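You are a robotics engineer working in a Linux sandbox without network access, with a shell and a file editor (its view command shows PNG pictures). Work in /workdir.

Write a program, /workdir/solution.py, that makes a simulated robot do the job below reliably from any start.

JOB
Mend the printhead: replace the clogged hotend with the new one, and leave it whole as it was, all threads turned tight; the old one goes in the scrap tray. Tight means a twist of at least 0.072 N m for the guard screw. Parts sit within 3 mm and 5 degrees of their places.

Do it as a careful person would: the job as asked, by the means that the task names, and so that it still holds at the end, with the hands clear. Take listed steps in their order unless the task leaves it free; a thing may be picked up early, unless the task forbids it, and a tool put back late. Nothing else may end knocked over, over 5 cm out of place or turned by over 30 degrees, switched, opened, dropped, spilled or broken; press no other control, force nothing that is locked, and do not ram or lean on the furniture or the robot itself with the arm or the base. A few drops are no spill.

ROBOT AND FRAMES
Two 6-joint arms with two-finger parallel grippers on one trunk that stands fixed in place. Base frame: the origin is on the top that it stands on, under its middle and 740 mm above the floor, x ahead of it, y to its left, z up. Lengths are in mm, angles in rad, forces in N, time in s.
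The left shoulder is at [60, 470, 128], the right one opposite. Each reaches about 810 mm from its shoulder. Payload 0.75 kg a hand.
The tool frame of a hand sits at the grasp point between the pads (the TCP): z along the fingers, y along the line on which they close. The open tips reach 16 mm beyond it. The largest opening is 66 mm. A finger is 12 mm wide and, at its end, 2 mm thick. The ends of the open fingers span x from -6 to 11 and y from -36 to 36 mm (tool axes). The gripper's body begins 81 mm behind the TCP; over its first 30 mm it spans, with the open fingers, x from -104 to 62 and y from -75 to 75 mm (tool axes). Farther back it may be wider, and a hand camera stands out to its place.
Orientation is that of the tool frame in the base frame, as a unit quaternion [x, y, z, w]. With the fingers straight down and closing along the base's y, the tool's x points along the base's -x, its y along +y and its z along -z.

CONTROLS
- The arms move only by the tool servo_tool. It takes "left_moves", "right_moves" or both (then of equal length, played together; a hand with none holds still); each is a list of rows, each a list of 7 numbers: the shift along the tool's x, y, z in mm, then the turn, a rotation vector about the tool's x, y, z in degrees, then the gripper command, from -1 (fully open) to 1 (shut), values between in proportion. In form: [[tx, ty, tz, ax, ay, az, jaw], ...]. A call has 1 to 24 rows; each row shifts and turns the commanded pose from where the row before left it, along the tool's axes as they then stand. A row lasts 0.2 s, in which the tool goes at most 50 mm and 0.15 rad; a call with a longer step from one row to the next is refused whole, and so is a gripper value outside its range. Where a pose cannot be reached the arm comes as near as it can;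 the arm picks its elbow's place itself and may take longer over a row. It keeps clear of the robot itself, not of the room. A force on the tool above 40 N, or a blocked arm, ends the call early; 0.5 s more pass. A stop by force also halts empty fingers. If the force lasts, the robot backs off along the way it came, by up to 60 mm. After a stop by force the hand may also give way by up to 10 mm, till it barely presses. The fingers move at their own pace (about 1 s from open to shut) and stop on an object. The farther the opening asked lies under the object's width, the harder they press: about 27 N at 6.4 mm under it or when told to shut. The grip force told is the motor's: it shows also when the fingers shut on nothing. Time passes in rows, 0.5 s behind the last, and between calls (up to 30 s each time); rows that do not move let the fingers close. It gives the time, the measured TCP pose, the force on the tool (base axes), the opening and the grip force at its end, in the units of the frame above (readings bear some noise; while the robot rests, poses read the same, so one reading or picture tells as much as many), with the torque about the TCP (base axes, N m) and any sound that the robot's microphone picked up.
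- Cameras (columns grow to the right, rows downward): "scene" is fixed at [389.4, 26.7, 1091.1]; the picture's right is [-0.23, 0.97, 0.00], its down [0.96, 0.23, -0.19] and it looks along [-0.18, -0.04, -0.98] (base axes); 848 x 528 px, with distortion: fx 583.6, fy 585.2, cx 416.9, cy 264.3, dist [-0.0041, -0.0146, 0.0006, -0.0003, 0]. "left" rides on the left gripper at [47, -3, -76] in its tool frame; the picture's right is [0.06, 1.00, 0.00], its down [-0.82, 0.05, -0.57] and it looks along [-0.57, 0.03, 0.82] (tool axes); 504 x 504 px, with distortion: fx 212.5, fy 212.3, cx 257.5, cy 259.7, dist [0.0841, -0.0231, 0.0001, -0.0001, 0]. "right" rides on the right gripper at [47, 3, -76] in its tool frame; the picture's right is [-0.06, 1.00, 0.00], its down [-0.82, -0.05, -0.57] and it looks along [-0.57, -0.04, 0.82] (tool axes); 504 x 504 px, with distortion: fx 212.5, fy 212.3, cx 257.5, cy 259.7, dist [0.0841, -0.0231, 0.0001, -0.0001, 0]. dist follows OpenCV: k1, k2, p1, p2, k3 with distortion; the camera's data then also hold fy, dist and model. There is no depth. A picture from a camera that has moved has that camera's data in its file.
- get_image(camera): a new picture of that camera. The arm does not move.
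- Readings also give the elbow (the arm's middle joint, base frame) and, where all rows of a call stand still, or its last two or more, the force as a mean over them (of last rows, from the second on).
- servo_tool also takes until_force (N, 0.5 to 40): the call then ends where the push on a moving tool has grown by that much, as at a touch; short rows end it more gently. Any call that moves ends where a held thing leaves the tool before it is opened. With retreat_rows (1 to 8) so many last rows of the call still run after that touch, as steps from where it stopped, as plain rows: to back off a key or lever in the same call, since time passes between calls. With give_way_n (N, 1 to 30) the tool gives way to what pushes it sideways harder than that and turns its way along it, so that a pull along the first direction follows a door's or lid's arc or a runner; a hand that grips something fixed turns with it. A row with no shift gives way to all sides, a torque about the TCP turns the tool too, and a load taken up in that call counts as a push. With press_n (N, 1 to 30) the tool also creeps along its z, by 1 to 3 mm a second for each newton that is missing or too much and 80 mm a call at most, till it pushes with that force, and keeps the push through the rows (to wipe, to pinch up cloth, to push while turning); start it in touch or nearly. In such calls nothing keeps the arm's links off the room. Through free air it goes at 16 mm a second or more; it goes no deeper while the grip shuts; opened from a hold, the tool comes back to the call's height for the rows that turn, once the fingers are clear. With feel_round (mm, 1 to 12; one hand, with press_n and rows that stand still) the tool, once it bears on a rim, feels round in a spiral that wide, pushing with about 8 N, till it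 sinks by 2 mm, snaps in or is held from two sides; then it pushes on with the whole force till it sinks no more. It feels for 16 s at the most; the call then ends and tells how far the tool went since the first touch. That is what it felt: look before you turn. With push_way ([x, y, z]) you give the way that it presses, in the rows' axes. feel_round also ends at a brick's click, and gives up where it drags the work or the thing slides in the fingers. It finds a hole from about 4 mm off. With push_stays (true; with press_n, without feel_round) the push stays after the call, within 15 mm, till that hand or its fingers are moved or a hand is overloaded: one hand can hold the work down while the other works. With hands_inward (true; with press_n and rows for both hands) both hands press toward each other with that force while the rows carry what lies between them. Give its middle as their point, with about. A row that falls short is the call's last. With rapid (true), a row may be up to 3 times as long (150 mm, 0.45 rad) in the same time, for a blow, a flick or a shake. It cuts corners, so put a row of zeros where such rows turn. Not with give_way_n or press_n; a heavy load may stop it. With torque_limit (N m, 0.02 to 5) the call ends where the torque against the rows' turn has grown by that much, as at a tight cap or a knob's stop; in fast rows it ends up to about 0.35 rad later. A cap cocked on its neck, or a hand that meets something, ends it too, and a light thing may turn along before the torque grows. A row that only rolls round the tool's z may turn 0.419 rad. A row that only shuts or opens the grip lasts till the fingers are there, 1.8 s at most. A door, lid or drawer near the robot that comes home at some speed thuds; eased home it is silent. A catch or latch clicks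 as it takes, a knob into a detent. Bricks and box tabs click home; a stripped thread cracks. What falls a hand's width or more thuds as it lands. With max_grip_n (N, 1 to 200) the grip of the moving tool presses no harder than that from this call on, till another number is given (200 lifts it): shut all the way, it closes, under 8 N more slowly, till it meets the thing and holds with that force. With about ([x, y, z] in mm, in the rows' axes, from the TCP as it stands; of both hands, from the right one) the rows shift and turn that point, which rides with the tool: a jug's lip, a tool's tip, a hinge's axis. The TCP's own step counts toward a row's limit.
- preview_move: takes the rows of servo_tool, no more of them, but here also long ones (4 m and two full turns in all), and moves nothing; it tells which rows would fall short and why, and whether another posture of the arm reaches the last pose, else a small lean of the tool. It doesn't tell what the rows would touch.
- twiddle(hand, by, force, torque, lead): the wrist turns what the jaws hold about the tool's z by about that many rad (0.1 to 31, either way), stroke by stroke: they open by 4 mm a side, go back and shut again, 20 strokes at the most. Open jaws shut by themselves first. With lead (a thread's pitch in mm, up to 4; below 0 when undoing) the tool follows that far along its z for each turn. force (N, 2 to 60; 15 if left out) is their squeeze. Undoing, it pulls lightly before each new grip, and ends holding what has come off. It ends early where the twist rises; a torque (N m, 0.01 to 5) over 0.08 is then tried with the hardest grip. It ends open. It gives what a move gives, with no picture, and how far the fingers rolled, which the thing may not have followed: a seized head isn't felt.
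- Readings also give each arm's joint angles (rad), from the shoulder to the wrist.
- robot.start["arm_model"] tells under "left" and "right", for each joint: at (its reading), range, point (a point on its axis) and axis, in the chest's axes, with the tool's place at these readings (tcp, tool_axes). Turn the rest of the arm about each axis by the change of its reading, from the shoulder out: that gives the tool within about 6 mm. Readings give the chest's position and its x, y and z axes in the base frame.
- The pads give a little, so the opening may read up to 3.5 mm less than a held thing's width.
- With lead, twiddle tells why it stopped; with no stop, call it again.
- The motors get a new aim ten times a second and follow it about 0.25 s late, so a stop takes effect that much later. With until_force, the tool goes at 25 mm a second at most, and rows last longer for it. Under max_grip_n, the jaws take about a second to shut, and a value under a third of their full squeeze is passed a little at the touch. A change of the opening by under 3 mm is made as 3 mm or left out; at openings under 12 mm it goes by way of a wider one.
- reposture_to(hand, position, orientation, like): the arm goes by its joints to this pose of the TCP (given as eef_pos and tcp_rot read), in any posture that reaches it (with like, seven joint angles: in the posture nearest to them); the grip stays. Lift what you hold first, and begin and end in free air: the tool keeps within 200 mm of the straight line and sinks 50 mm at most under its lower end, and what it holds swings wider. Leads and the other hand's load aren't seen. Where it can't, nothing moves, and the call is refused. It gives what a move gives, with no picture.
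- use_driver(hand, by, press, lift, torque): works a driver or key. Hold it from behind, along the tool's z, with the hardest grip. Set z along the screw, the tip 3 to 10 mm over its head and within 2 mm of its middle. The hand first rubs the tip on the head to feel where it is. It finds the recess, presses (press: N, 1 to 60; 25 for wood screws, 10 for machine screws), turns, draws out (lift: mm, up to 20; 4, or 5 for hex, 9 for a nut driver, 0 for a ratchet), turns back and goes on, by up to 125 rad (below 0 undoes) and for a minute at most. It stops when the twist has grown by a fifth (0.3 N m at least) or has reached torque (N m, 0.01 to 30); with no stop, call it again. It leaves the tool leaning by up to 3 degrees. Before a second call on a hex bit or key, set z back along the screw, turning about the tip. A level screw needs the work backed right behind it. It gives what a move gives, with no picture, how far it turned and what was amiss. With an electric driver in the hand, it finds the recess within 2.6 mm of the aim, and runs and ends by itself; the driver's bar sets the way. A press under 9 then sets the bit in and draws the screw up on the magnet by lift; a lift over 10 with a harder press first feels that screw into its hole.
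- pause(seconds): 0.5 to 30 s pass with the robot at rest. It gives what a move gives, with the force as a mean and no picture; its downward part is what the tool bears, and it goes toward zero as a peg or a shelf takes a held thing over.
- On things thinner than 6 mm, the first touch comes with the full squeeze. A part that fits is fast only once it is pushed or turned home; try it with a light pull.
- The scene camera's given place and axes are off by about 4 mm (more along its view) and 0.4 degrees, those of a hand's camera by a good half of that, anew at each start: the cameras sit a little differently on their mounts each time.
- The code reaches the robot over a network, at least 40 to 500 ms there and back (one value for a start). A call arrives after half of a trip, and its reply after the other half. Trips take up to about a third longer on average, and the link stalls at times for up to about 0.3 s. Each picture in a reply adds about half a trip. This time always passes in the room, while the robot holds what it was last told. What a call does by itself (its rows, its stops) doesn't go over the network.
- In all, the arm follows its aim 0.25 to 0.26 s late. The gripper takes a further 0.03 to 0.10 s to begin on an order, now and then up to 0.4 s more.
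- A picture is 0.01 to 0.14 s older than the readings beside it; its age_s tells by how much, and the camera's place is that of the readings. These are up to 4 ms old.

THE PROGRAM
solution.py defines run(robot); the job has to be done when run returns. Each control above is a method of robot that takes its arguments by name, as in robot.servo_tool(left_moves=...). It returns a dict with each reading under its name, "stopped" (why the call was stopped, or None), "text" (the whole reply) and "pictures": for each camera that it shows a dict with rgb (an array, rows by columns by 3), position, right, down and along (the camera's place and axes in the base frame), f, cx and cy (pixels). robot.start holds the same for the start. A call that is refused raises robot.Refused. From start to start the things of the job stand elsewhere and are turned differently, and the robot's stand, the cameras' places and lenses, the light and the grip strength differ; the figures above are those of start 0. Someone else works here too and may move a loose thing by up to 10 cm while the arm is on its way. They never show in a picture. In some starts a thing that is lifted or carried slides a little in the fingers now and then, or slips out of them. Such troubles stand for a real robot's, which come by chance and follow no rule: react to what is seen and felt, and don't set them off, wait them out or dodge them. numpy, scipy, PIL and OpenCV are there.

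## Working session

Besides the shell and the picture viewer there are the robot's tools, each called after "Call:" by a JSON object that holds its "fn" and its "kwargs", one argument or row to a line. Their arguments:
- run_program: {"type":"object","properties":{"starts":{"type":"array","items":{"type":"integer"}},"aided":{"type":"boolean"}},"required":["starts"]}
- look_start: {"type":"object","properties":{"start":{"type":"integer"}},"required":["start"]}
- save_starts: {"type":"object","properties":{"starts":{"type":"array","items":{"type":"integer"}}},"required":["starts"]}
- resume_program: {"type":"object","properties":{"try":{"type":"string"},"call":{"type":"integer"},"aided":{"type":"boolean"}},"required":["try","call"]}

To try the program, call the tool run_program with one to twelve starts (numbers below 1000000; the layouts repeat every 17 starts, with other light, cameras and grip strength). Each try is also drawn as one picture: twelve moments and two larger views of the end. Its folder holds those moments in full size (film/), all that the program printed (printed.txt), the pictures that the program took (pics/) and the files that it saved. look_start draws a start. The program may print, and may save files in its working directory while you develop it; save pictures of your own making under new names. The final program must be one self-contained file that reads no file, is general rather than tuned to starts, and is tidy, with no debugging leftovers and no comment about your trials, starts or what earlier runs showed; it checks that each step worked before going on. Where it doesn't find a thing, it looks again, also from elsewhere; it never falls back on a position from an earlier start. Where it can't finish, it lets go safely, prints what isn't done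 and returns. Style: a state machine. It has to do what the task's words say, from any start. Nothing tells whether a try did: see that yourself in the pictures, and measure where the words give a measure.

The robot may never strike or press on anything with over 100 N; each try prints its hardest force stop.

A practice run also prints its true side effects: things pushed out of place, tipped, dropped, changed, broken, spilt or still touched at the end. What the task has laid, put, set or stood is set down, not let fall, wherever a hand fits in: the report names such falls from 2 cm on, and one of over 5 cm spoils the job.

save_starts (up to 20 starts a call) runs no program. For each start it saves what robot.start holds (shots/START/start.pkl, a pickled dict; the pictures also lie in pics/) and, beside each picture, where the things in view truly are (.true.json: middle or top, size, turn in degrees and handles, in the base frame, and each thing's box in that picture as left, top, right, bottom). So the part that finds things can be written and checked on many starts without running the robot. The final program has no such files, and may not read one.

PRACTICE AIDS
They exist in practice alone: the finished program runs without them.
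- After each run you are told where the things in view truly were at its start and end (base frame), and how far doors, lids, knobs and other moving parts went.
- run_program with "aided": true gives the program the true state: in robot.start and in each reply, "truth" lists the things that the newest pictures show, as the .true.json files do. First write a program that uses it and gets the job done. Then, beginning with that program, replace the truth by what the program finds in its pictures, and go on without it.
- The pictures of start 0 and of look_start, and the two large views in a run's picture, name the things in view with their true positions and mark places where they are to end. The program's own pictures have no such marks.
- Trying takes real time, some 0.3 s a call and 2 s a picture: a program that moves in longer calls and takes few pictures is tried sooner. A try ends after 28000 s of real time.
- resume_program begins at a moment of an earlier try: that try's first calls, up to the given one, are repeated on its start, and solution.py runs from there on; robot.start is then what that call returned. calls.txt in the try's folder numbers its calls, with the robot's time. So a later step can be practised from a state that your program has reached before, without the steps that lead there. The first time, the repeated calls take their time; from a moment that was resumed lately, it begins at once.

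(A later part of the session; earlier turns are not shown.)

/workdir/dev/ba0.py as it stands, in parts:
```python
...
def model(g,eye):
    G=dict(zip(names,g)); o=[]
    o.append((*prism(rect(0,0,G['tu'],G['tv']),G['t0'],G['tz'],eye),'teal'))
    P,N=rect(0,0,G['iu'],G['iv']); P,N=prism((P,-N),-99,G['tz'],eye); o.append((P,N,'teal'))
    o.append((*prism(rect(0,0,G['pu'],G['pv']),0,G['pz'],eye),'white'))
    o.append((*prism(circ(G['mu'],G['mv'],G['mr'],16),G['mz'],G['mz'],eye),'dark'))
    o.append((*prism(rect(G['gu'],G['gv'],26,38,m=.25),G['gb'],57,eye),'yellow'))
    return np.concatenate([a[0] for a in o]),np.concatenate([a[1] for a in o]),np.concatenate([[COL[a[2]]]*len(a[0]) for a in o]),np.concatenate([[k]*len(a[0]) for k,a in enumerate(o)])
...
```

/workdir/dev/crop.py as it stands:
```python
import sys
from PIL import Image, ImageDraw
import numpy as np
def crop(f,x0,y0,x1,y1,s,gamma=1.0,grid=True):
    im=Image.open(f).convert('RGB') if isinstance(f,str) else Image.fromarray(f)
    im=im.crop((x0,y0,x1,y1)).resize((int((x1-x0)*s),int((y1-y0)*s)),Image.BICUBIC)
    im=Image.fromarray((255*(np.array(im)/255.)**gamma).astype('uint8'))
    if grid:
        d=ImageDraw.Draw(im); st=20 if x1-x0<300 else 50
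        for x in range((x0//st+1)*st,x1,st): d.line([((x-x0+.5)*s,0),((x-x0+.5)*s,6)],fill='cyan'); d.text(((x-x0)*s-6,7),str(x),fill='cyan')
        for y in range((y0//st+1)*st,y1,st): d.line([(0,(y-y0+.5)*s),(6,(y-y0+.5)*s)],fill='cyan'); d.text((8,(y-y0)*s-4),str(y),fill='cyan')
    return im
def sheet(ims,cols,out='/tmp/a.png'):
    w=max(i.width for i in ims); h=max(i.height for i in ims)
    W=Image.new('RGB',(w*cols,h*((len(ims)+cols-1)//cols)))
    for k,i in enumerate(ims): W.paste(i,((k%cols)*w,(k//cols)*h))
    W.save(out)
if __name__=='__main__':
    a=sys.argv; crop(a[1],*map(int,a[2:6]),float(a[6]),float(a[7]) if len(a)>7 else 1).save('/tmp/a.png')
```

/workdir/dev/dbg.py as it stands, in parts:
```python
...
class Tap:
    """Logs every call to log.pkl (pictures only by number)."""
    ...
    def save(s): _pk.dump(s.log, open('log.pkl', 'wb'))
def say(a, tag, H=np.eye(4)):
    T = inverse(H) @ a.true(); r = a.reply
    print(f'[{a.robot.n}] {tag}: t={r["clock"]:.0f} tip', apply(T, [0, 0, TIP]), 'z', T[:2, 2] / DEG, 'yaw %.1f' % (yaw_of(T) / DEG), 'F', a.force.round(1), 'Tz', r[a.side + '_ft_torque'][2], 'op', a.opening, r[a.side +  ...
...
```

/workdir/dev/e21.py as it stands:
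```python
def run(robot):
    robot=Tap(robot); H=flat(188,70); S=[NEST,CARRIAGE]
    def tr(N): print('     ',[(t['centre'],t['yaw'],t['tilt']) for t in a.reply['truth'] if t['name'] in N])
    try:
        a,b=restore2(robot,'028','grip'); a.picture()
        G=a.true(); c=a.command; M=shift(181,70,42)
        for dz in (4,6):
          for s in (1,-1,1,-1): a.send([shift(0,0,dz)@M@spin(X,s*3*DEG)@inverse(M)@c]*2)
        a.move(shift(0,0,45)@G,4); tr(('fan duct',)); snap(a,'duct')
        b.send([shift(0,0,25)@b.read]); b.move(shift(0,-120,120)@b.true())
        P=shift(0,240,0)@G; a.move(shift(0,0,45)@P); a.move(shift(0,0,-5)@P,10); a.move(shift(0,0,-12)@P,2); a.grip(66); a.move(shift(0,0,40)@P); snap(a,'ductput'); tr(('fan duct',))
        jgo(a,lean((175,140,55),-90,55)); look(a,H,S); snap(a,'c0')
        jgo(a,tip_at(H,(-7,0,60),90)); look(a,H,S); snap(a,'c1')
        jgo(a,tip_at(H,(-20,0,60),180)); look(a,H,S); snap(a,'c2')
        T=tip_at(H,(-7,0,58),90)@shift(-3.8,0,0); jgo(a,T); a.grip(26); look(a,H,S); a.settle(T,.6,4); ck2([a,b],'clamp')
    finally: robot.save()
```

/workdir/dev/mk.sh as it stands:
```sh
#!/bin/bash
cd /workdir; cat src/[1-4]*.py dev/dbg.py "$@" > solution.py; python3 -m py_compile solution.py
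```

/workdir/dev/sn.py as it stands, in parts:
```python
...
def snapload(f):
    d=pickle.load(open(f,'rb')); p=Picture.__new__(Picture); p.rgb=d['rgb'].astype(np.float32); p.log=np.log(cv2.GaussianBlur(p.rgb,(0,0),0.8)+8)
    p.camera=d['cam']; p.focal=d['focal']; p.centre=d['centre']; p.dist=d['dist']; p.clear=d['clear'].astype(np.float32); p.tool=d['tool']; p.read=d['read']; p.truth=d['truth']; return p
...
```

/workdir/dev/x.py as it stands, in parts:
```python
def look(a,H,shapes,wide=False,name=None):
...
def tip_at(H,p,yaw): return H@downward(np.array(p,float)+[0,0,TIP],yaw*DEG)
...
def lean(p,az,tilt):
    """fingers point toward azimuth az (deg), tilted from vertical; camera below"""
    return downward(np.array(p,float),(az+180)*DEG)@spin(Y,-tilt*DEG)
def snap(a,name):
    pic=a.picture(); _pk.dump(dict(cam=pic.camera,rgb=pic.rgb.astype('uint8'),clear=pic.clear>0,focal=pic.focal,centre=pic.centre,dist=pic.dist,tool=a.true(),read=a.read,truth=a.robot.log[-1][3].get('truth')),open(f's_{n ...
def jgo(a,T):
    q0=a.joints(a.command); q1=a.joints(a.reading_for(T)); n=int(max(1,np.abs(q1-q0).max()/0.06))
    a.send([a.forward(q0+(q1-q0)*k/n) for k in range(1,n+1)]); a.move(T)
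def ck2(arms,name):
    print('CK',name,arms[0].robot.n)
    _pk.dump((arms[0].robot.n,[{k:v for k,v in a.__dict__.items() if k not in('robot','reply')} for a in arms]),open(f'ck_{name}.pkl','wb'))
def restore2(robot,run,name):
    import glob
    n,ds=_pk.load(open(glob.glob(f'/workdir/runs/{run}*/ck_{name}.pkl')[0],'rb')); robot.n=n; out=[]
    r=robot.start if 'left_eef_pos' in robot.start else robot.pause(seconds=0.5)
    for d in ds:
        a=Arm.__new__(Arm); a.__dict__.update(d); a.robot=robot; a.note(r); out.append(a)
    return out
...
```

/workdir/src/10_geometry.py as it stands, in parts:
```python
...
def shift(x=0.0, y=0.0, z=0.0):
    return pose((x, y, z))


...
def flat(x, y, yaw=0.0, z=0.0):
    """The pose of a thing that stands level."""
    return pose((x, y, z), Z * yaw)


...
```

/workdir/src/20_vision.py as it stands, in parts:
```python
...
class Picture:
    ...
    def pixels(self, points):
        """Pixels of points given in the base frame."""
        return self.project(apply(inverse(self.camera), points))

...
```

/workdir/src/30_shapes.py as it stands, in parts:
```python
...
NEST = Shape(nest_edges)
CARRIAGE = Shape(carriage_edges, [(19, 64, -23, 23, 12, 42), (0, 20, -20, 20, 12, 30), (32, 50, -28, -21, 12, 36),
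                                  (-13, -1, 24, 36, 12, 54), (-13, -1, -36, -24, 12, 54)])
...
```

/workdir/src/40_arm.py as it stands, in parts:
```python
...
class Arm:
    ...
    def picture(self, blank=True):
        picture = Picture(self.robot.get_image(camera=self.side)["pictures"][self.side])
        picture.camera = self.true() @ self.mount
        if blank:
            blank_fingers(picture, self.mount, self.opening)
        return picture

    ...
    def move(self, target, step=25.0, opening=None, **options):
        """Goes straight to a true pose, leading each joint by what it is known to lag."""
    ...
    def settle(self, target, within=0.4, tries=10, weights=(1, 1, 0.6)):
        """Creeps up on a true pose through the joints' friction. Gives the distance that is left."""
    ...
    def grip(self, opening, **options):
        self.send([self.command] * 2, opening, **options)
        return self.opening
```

View /tmp/a.png

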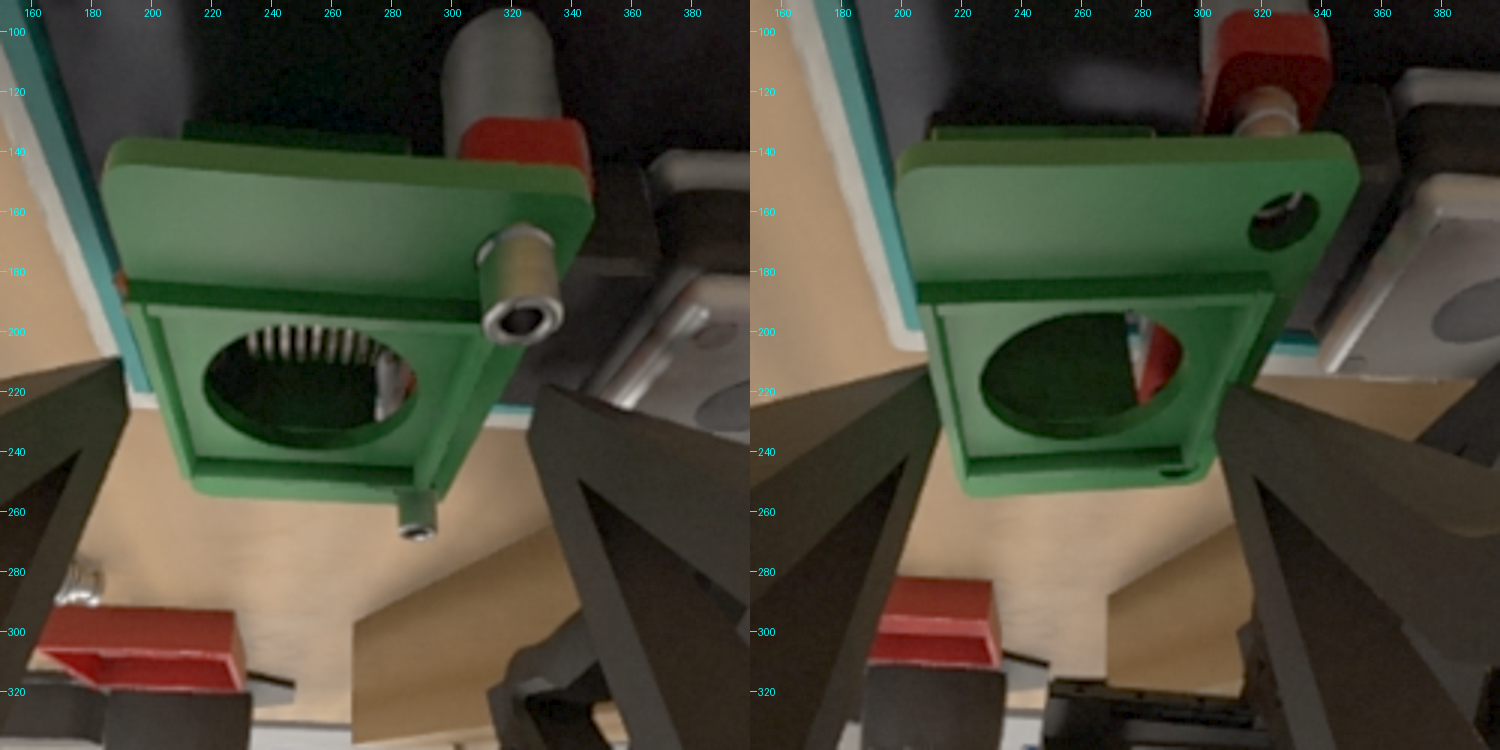

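```bash
cd /workdir && sed -i 's/b.send(\[shift(0,0,25)@b.read\]); /b.move(shift(0,0,20)@b.true()); /' dev/e21.py && dev/mk.sh dev/x.py dev/e21.py
```

```text
(no output)
```

Call:
{"fn": "resume_program", "kwargs": {
  "try": "028_start2",
  "call": 397,
  "aided": true
}}

```text
start 2: the program ran to its end; ended at 545 s after 43 calls; force stops 0; side effects: none; picture: runs/033_start2/film.png
truly, at the start (base frame, mm): new hotend middle [41.0, -123.0, 11.0], turned -133.0 degrees; neck clamp middle [181.0, 70.0, 35.0], turned -90.0 degrees; fan duct middle [162.0, 70.0, 29.0], turned -90.0 degrees; small fan middle [159.0, 70.0, 49.0], turned -90.0 degrees; fan guard middle [162.0, 70.0, 53.0], turned -90.0 degrees; guard screw middle [181.0, 40.0, 54.0], turned -90.0 degrees; clogged hotend middle [156.0, 70.0, 23.0], turned -90.0 degrees; scrap tray top [68.0, -275.0, 4.0], turned -90.0 degrees; electric cross screwdriver middle [247.0, -191.0, 159.0], turned -111.0 degrees; cross screwdriver middle [276.0, -113.0, 101.0], turned -111.0 degrees; way bar (green end pushed in: it drives in; red: o middle [252.0, -193.0, 108.0], slid to -5.0 (shut -5.0, open 5.0); leaflet middle [482.0, 96.0, 133.0], turned -84.0 degrees; tool block middle [261.0, -151.0, 35.0], turned -111.0 degrees; printhead carriage middle [188.0, 70.0, 30.0], turned -90.0 degrees; scrap tray middle [68.0, -275.0, 13.0], turned -90.0 degrees
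truly, at the end (base frame, mm): new hotend middle [41.0, -123.0, 11.0], turned -133.0 degrees; neck clamp middle [180.0, 70.0, 35.0], turned -90.0 degrees; fan duct middle [162.0, 306.0, 19.0], turned -91.0 degrees; small fan middle [239.0, 227.0, 5.0], turned -90.0 degrees; fan guard middle [163.0, 228.0, 3.0], turned -89.0 degrees; guard screw middle [182.0, 259.0, 7.0], turned 148.0 degrees; guard screw middle [182.0, 199.0, 7.0], turned 91.0 degrees; clogged hotend middle [156.0, 70.0, 23.0], turned -90.0 degrees; scrap tray top [68.0, -275.0, 4.0], turned -90.0 degrees; printhead carriage middle [188.0, 70.0, 30.0], turned -90.0 degrees; cross screwdriver middle [279.0, -119.0, 101.0], turned -112.0 degrees; electric cross screwdriver middle [246.0, -197.0, 159.0], turned -111.0 degrees; way bar (green end pushed in: it drives in; red: o middle [251.0, -198.0, 108.0], slid to -5.0 (shut -5.0, open 5.0); tool block middle [262.0, -156.0, 35.0], turned -113.0 degrees; electric cross screwdriver shaft middle [246.0, -196.0, 55.0], turned to 17390.4 degrees (shut 0.0, open 360.0); screw block middle [48.0, 240.0, 7.0], turned -90.0 degrees
truly, parts that move: way bar (green end pushed in: it drives in; red: o slides from -5 (shut) to 5 (open) mm: -5 at the start, -5 to -5 on the way, -5 at the end; electric cross screwdriver shaft turns from 0 (shut) to 360 (open) degrees: 17390.4 at the start, 17390.4 to 17390.4 on the way, 17390.4 at the end
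      [([164.0, 70.0, 72.0], -90.0, 2)]
      [([162.0, 306.0, 19.0], -91.0, 0)]
[420] look [ 0.16 -0.24  0.51 -0.07  0.05  0.07] +- [0.15 0.47 0.33 0.25 0.2  0.08] [73  0] [113   0]
[425] look [-0.17  0.1  -0.23  0.02 -0.1   0.06] +- [0.22 0.35 0.14 0.2  0.16 0.07] [92  5] [110   7]
[430] look [ 0.05  0.14 -0.13  0.03 -0.12 -0.08] +- [0.18 0.26 0.16 0.19 0.14 0.06] [92 16] [108  16]
[436] look [-0.17  0.56  0.02  0.29 -0.32 -0.04] +- [0.21 0.25 0.16 0.16 0.17 0.05] [74 16] [94 16]
CK clamp 440
```

```bash
cd /workdir && python3 - <<'E'
exec(open('/workdir/dev/sn.py').read())
ims=[]
for n in ('c0','c1','c2'):
    p=snapload(f'runs/033_start2/s_{n}.pkl')
    c=p.pixels(np.array([[168,70,32.]]))[0].astype(int)
    ims.append(crop(p.rgb.astype('uint8'),c[0]-75,c[1]-75,c[0]+75,c[1]+75,3.6,.6))
sheet(ims,3)
E
cat > dev/e22.py <<'E'
def run(robot):
    robot=Tap(robot); H=flat(188,70); S=[NEST,CARRIAGE]
    def tr(N=('neck clamp','printhead carriage','clogged hotend')): print('     ',[(t['centre'],t['yaw'],t['tilt']) for t in a.reply['truth'] if t['name'] in N])
    try:
        a,b=restore2(robot,'033','clamp'); a.picture()
        G=tip_at(H,(-7.5,0,35.5),90)@shift(-3.8,0,0); a.move(G,5); a.settle(G,.5,4); a.grip(0); say(a,'grip',H); tr(); ck2([a,b],'cgrip')
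        for dz in (4,8,12,18,26): a.move(shift(0,0,dz)@G,2); say(a,'lift',H); tr()
        snap(a,'cup')
        if [t for t in a.reply['truth'] if t['name']=='printhead carriage'][0]['centre'][2]>32: return
        a.move(shift(0,0,45)@G)
        P=shift(60,240,0)@G; a.move(shift(0,0,45)@P); a.move(shift(0,0,-22)@P,10); a.move(shift(0,0,-30)@P,2); a.grip(40); a.move(shift(0,0,20)@P); snap(a,'cput'); tr(); a.grip(66)
        a.move(shift(0,0,50)@P)
        jgo(a,lean((175,140,55),-90,55)); look(a,H,S); snap(a,'c0')
        jgo(a,tip_at(H,(-7,0,60),90)); look(a,H,S); snap(a,'c1')
        jgo(a,tip_at(H,(-26,0,60),180)); look(a,H,S); snap(a,'c2'); ck2([a,b],'hot')
    finally: robot.save()
E
dev/mk.sh dev/x.py dev/e22.py
```

```text
(no output)
```

View /tmp/a.png

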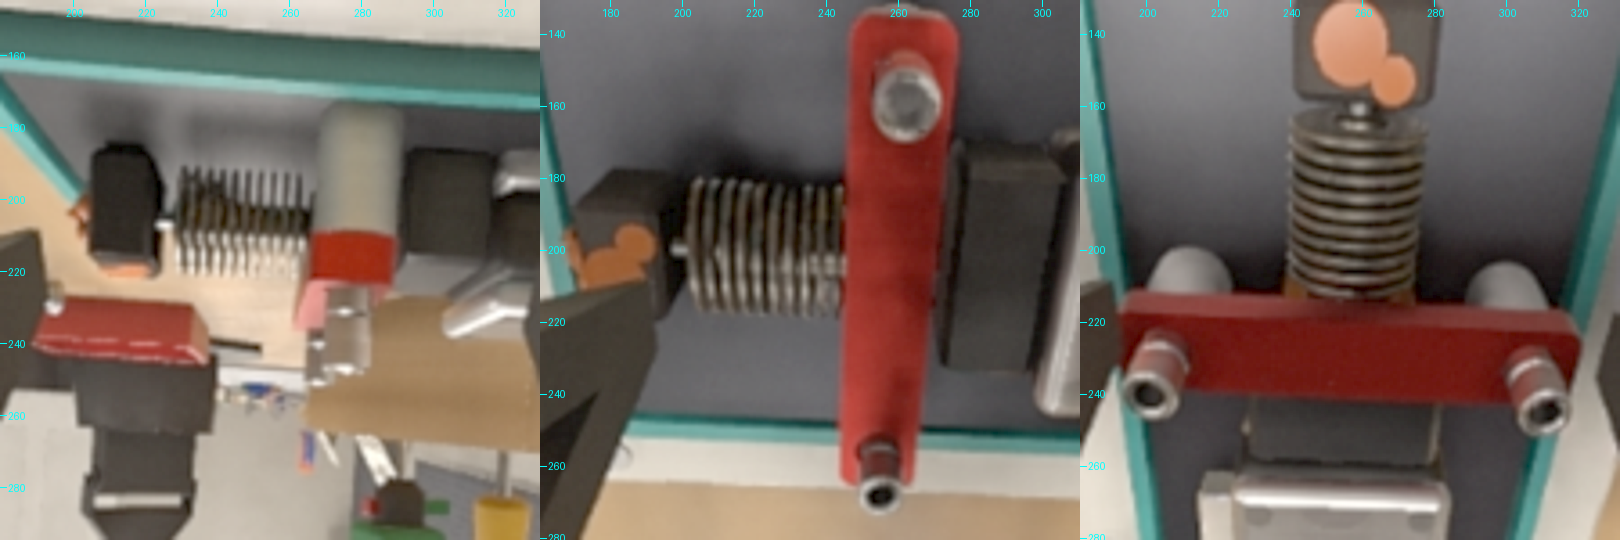

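Call:
{"fn": "resume_program", "kwargs": {
  "try": "033_start2",
  "call": 440,
  "aided": true
}}

```text
start 2: the program ran to its end; ended at 600 s after 37 calls; force stops 0; side effects: none; picture: runs/034_start2/film.png
truly, at the start (base frame, mm): new hotend middle [41.0, -123.0, 11.0], turned -133.0 degrees; neck clamp middle [181.0, 70.0, 35.0], turned -90.0 degrees; fan duct middle [162.0, 70.0, 29.0], turned -90.0 degrees; small fan middle [159.0, 70.0, 49.0], turned -90.0 degrees; fan guard middle [162.0, 70.0, 53.0], turned -90.0 degrees; guard screw middle [181.0, 40.0, 54.0], turned -90.0 degrees; clogged hotend middle [156.0, 70.0, 23.0], turned -90.0 degrees; scrap tray top [68.0, -275.0, 4.0], turned -90.0 degrees; electric cross screwdriver middle [247.0, -191.0, 159.0], turned -111.0 degrees; cross screwdriver middle [276.0, -113.0, 101.0], turned -111.0 degrees; way bar (green end pushed in: it drives in; red: o middle [252.0, -193.0, 108.0], slid to -5.0 (shut -5.0, open 5.0); leaflet middle [482.0, 96.0, 133.0], turned -84.0 degrees; tool block middle [261.0, -151.0, 35.0], turned -111.0 degrees; printhead carriage middle [188.0, 70.0, 30.0], turned -90.0 degrees; scrap tray middle [68.0, -275.0, 13.0], turned -90.0 degrees
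truly, at the end (base frame, mm): new hotend middle [41.0, -123.0, 11.0], turned -133.0 degrees; neck clamp middle [241.0, 307.0, 5.0], turned -90.0 degrees; fan duct middle [198.0, 334.0, 19.0], turned -89.0 degrees; small fan middle [239.0, 227.0, 5.0], turned -90.0 degrees; fan guard middle [163.0, 228.0, 3.0], turned -89.0 degrees; guard screw middle [182.0, 259.0, 7.0], turned 148.0 degrees; guard screw middle [182.0, 199.0, 7.0], turned 91.0 degrees; clogged hotend middle [156.0, 70.0, 23.0], turned -90.0 degrees; scrap tray top [68.0, -275.0, 4.0], turned -90.0 degrees; printhead carriage middle [188.0, 70.0, 30.0], turned -90.0 degrees; cross screwdriver middle [279.0, -119.0, 101.0], turned -112.0 degrees; electric cross screwdriver middle [246.0, -197.0, 159.0], turned -111.0 degrees; way bar (green end pushed in: it drives in; red: o middle [251.0, -198.0, 108.0], slid to -5.0 (shut -5.0, open 5.0); tool block middle [262.0, -156.0, 35.0], turned -113.0 degrees; screw block middle [48.0, 240.0, 7.0], turned -90.0 degrees; leaflet middle [482.0, 96.0, 133.0], turned -84.0 degrees
truly, parts that move: way bar (green end pushed in: it drives in; red: o slides from -5 (shut) to 5 (open) mm: -5 at the start, -5 to -5 on the way, -5 at the end; electric cross screwdriver shaft turns from 0 (shut) to 360 (open) degrees: 17390.4 at the start, 17390.4 to 17390.4 on the way, 17390.4 at the end
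[447] grip: t=551 tip [-6.39 -2.97 35.5 ] z [1.01 0.46] yaw 90.4 F [ 1.7 -6.8 -0.6] Tz 0.03 op 12.7 33.1  
      [([181.0, 70.0, 35.0], -90.0, 0), ([156.0, 70.0, 23.0], -90.0, 0), ([188.0, 70.0, 30.0], -90.0, 0)]
CK cgrip 447
[448] lift: t=553 tip [-6.39 -3.53 37.81] z [0.93 0.54] yaw 90.4 F [-0.6  0.5 -6. ] Tz -0.06 op 12.7 33.3  
      [([181.0, 69.0, 37.0], -90.0, 0), ([156.0, 70.0, 23.0], -90.0, 0), ([188.0, 70.0, 30.0], -90.0, 0)]
[449] lift: t=554 tip [-6.57 -2.82 40.81] z [0.93 0.54] yaw 90.4 F [ 1.2 -0.4 -6. ] Tz -0.01 op 12.7 33.4  
      [([181.0, 70.0, 40.0], -90.0, 0), ([156.0, 70.0, 23.0], -90.0, 0), ([188.0, 70.0, 30.0], -90.0, 0)]
[450] lift: t=556 tip [-6.61 -2.63 46.02] z [1.02 0.46] yaw 90.4 F [ 0.  -0.1 -6. ] Tz -0.03 op 12.7 32.4  
      [([181.0, 70.0, 45.0], -90.0, 0), ([156.0, 70.0, 23.0], -90.0, 0), ([188.0, 70.0, 30.0], -90.0, 0)]
[451] lift: t=557 tip [-6.98 -2.67 52.73] z [0.94 0.54] yaw 90.3 F [ 0.6 -0.4 -6.1] Tz -0.05 op 12.7 32.6  
      [([181.0, 70.0, 52.0], -90.0, 0), ([156.0, 70.0, 23.0], -90.0, 0), ([188.0, 70.0, 30.0], -90.0, 0)]
[452] lift: t=559 tip [-6.51 -3.78 61.41] z [1.12 0.06] yaw 90.3 F [-0.6  0.7 -6.2] Tz 0.1 op 12.7 33.1  
      [([181.0, 69.0, 61.0], -90.0, 0), ([156.0, 70.0, 23.0], -90.0, 0), ([188.0, 70.0, 30.0], -90.0, 0)]
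      [([241.0, 307.0, 5.0], -90.0, 0), ([156.0, 70.0, 23.0], -90.0, 0), ([188.0, 70.0, 30.0], -90.0, 0)]
[466] look [-0.09 -0.07  0.26 -0.03  0.    0.07] +- [0.14 0.49 0.3  0.26 0.17 0.08] [67  2] [113   4]
[471] look [-0.27  0.11  0.15  0.05  0.   -0.02] +- [0.22 0.35 0.14 0.2  0.16 0.06] [91  7] [109   9]
[476] look [-0.09  0.2  -0.15  0.03  0.07  0.01] +- [0.2  0.28 0.17 0.2  0.16 0.06] [93 16] [106  16]
CK hot 477
```

```bash
cd /workdir
cat > dev/e23.py <<'E'
def run(robot):
    robot=Tap(robot); H=flat(188,70); S=[NEST,CARRIAGE]
    def tr(N=('printhead carriage','clogged hotend')): print('     ',[(t['centre'],t['yaw'],t['tilt']) for t in a.reply['truth'] if t['name'] in N])
    try:
        a,b=restore2(robot,'034','hot'); a.picture()
        G=tip_at(H,(-29,0,18),180)@shift(-3.8,0,0); a.grip(36); a.move(shift(0,0,20)@G); a.settle(shift(0,0,20)@G,.6,3); a.move(G,5); a.settle(G,.5,4); snap(a,'g0'); a.grip(0); say(a,'grip',H); tr(); snap(a,'g'); ck2([a,b],'hgrip')
        for dz in (4,8,12,18,26): a.move(shift(0,0,dz)@G,2); say(a,'lift',H); tr()
        snap(a,'up')
        if [t for t in a.reply['truth'] if t['name']=='printhead carriage'][0]['centre'][2]>32: return
        a.move(shift(0,0,55)@G); ck2([a,b],'hup')
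        P=shift(130,90,0)@G; a.move(shift(0,0,55)@P); a.move(shift(0,0,-5)@P,10); a.move(shift(0,0,-13)@P,2); a.grip(40); a.move(shift(0,0,20)@P); snap(a,'put'); tr(); a.grip(66)
        a.move(shift(0,0,60)@P)
        jgo(a,tip_at(H,(-26,0,45),180)); look(a,H,S); snap(a,'c2')
        jgo(a,tip_at(H,(-15,0,58),90)); look(a,H,S); snap(a,'c1')
        jgo(a,lean((165,110,75),-90,35)); look(a,H,S); snap(a,'c0'); ck2([a,b],'empty')
    finally: robot.save()
E
dev/mk.sh dev/x.py dev/e23.py
```

```text
(no output)
```

Call:
{"fn": "resume_program", "kwargs": {
  "try": "034_start2",
  "call": 477,
  "aided": true
}}

```text
start 2: the program ran to its end; ended at 647 s after 41 calls; force stops 2, the hardest at 60 N; side effects: ph carriage is still touched; picture: runs/035_start2/film.png
truly, at the start (base frame, mm): new hotend middle [41.0, -123.0, 11.0], turned -133.0 degrees; neck clamp middle [181.0, 70.0, 35.0], turned -90.0 degrees; fan duct middle [162.0, 70.0, 29.0], turned -90.0 degrees; small fan middle [159.0, 70.0, 49.0], turned -90.0 degrees; fan guard middle [162.0, 70.0, 53.0], turned -90.0 degrees; guard screw middle [181.0, 40.0, 54.0], turned -90.0 degrees; clogged hotend middle [156.0, 70.0, 23.0], turned -90.0 degrees; scrap tray top [68.0, -275.0, 4.0], turned -90.0 degrees; electric cross screwdriver middle [247.0, -191.0, 159.0], turned -111.0 degrees; cross screwdriver middle [276.0, -113.0, 101.0], turned -111.0 degrees; way bar (green end pushed in: it drives in; red: o middle [252.0, -193.0, 108.0], slid to -5.0 (shut -5.0, open 5.0); leaflet middle [482.0, 96.0, 133.0], turned -84.0 degrees; tool block middle [261.0, -151.0, 35.0], turned -111.0 degrees; printhead carriage middle [188.0, 70.0, 30.0], turned -90.0 degrees; scrap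 tray middle [68.0, -275.0, 13.0], turned -90.0 degrees
truly, at the end (base frame, mm): new hotend middle [41.0, -123.0, 11.0], turned -133.0 degrees; neck clamp middle [241.0, 307.0, 5.0], turned -90.0 degrees; fan duct middle [198.0, 334.0, 19.0], turned -89.0 degrees; small fan middle [239.0, 227.0, 5.0], turned -90.0 degrees; fan guard middle [163.0, 228.0, 3.0], turned -89.0 degrees; guard screw middle [182.0, 259.0, 7.0], turned 148.0 degrees; guard screw middle [182.0, 199.0, 7.0], turned 91.0 degrees; clogged hotend middle [286.0, 159.0, 11.0], turned -90.0 degrees; scrap tray top [68.0, -275.0, 4.0], turned -90.0 degrees; printhead carriage middle [192.0, 70.0, 39.0], turned -90.0 degrees; cross screwdriver middle [279.0, -119.0, 101.0], turned -112.0 degrees; electric cross screwdriver middle [246.0, -197.0, 159.0], turned -111.0 degrees; way bar (green end pushed in: it drives in; red: o middle [251.0, -198.0, 108.0], slid to -5.0 (shut -5.0, open 5.0); tool block middle [262.0, -156.0, 35.0], turned -113.0 degrees; screw block middle [48.0, 240.0, 7.0], turned -90.0 degrees; electric cross screwdriver shaft middle [246.0, -196.0, 55.0], turned to 17390.4 degrees (shut 0.0, open 360.0)
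truly, parts that move: way bar (green end pushed in: it drives in; red: o slides from -5 (shut) to 5 (open) mm: -5 at the start, -5 to -5 on the way, -5 at the end; electric cross screwdriver shaft turns from 0 (shut) to 360 (open) degrees: 17390.4 at the start, 17390.4 to 17390.4 on the way, 17390.4 at the end
[490] grip: t=612 tip [-25.75  -0.46  17.5 ] z [0.42 0.02] yaw -179.9 F [ 1.  -8.8 -0.2] Tz -0.07 op 20.8 33.1  
      [([157.0, 69.0, 23.0], -90.0, 0), ([188.0, 70.0, 30.0], -90.0, 0)]
CK hgrip 491
[492] lift: t=614 tip [-25.55   0.25  18.92] z [0.31 0.36] yaw -179.9 F [-0.3 -3.3 -3.1] Tz 0.07 op 20.8 32.6  
      [([157.0, 70.0, 24.0], -90.0, 1), ([188.0, 70.0, 30.0], -90.0, 0)]
[493] lift: t=615 tip [-25.89   0.33  22.73] z [0.43 0.25] yaw -179.9 F [ 0.  -1.7 -6.8] Tz 0.1 op 20.8 33.2  
      [([157.0, 70.0, 28.0], -90.0, 1), ([188.0, 70.0, 30.0], -90.0, 0)]
[494] lift: t=616 tip [-25.88   1.19  27.44] z [0.32 0.36] yaw -179.9 F [-0.1  0.  -5.5] Tz 0.03 op 20.8 32.8  
      [([156.0, 71.0, 33.0], -90.0, 1), ([188.0, 70.0, 30.0], -90.0, 0)]
[495] lift: t=618 tip [-25.63   0.83  34.96] z [0.33 0.37] yaw -179.8 F [ 0.7 -1.7 -5.5] Tz 0.03 op 20.8 32.7  
      [([157.0, 70.0, 40.0], -89.0, 1), ([188.0, 70.0, 30.0], -90.0, 0)]
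[496] lift: t=620 tip [-25.67   0.67  43.17] z [0.35 0.37] yaw -179.8 F [-0.1 -0.4 -6. ] Tz 0.02 op 20.8 33.2  
      [([157.0, 70.0, 49.0], -89.0, 1), ([188.0, 70.0, 30.0], -90.0, 0)]
CK hup 498
      [([286.0, 159.0, 11.0], -90.0, 0), ([188.0, 70.0, 30.0], -90.0, 0)]
[509] look [-0.17 -0.08  0.32 -0.15 -0.1  -0.07] +- [0.13 0.18 0.13 0.15 0.12 0.06] [90 16] [99 16]
[513] look [-0.57 -0.21  0.26 -0.11  0.11 -0.07] +- [0.16 0.24 0.32 0.16 0.17 0.08] [109   0] [118   0]
[517] look [-0.24 -0.2   0.18  0.06  0.01  0.  ] +- [0.23 0.38 0.31 0.23 0.25 0.06] [70  2] [108  12]
CK empty 518
```

```bash
cd /workdir && ls && wc -l src/*.py dev/*.py
```

```text
__pycache__
dev
pics
runs
shots
show.py
solution.py
src
start0
   76 src/10_geometry.py
  243 src/20_vision.py
   73 src/30_shapes.py
  194 src/40_arm.py
   59 dev/ba0.py
   58 dev/ba_f.py
   39 dev/base0.py
   19 dev/crop.py
   31 dev/dbg.py
   20 dev/e1.py
   13 dev/e10.py
   20 dev/e11.py
   18 dev/e12.py
   18 dev/e13.py
   16 dev/e14.py
   23 dev/e15.py
   11 dev/e16.py
   13 dev/e17.py
   17 dev/e18.py
   15 dev/e19.py
   26 dev/e2.py
   14 dev/e20.py
   16 dev/e21.py
   16 dev/e22.py
   16 dev/e23.py
   42 dev/e3.py
   21 dev/e4.py
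   15 dev/e5.py
   18 dev/e6.py
   22 dev/e7.py
   14 dev/e8.py
   18 dev/e9.py
   20 dev/kin.py
   19 dev/lay.py
   13 dev/plot.py
   24 dev/sn.py
   44 dev/vis0.py
   85 dev/x.py
 1419 total
```

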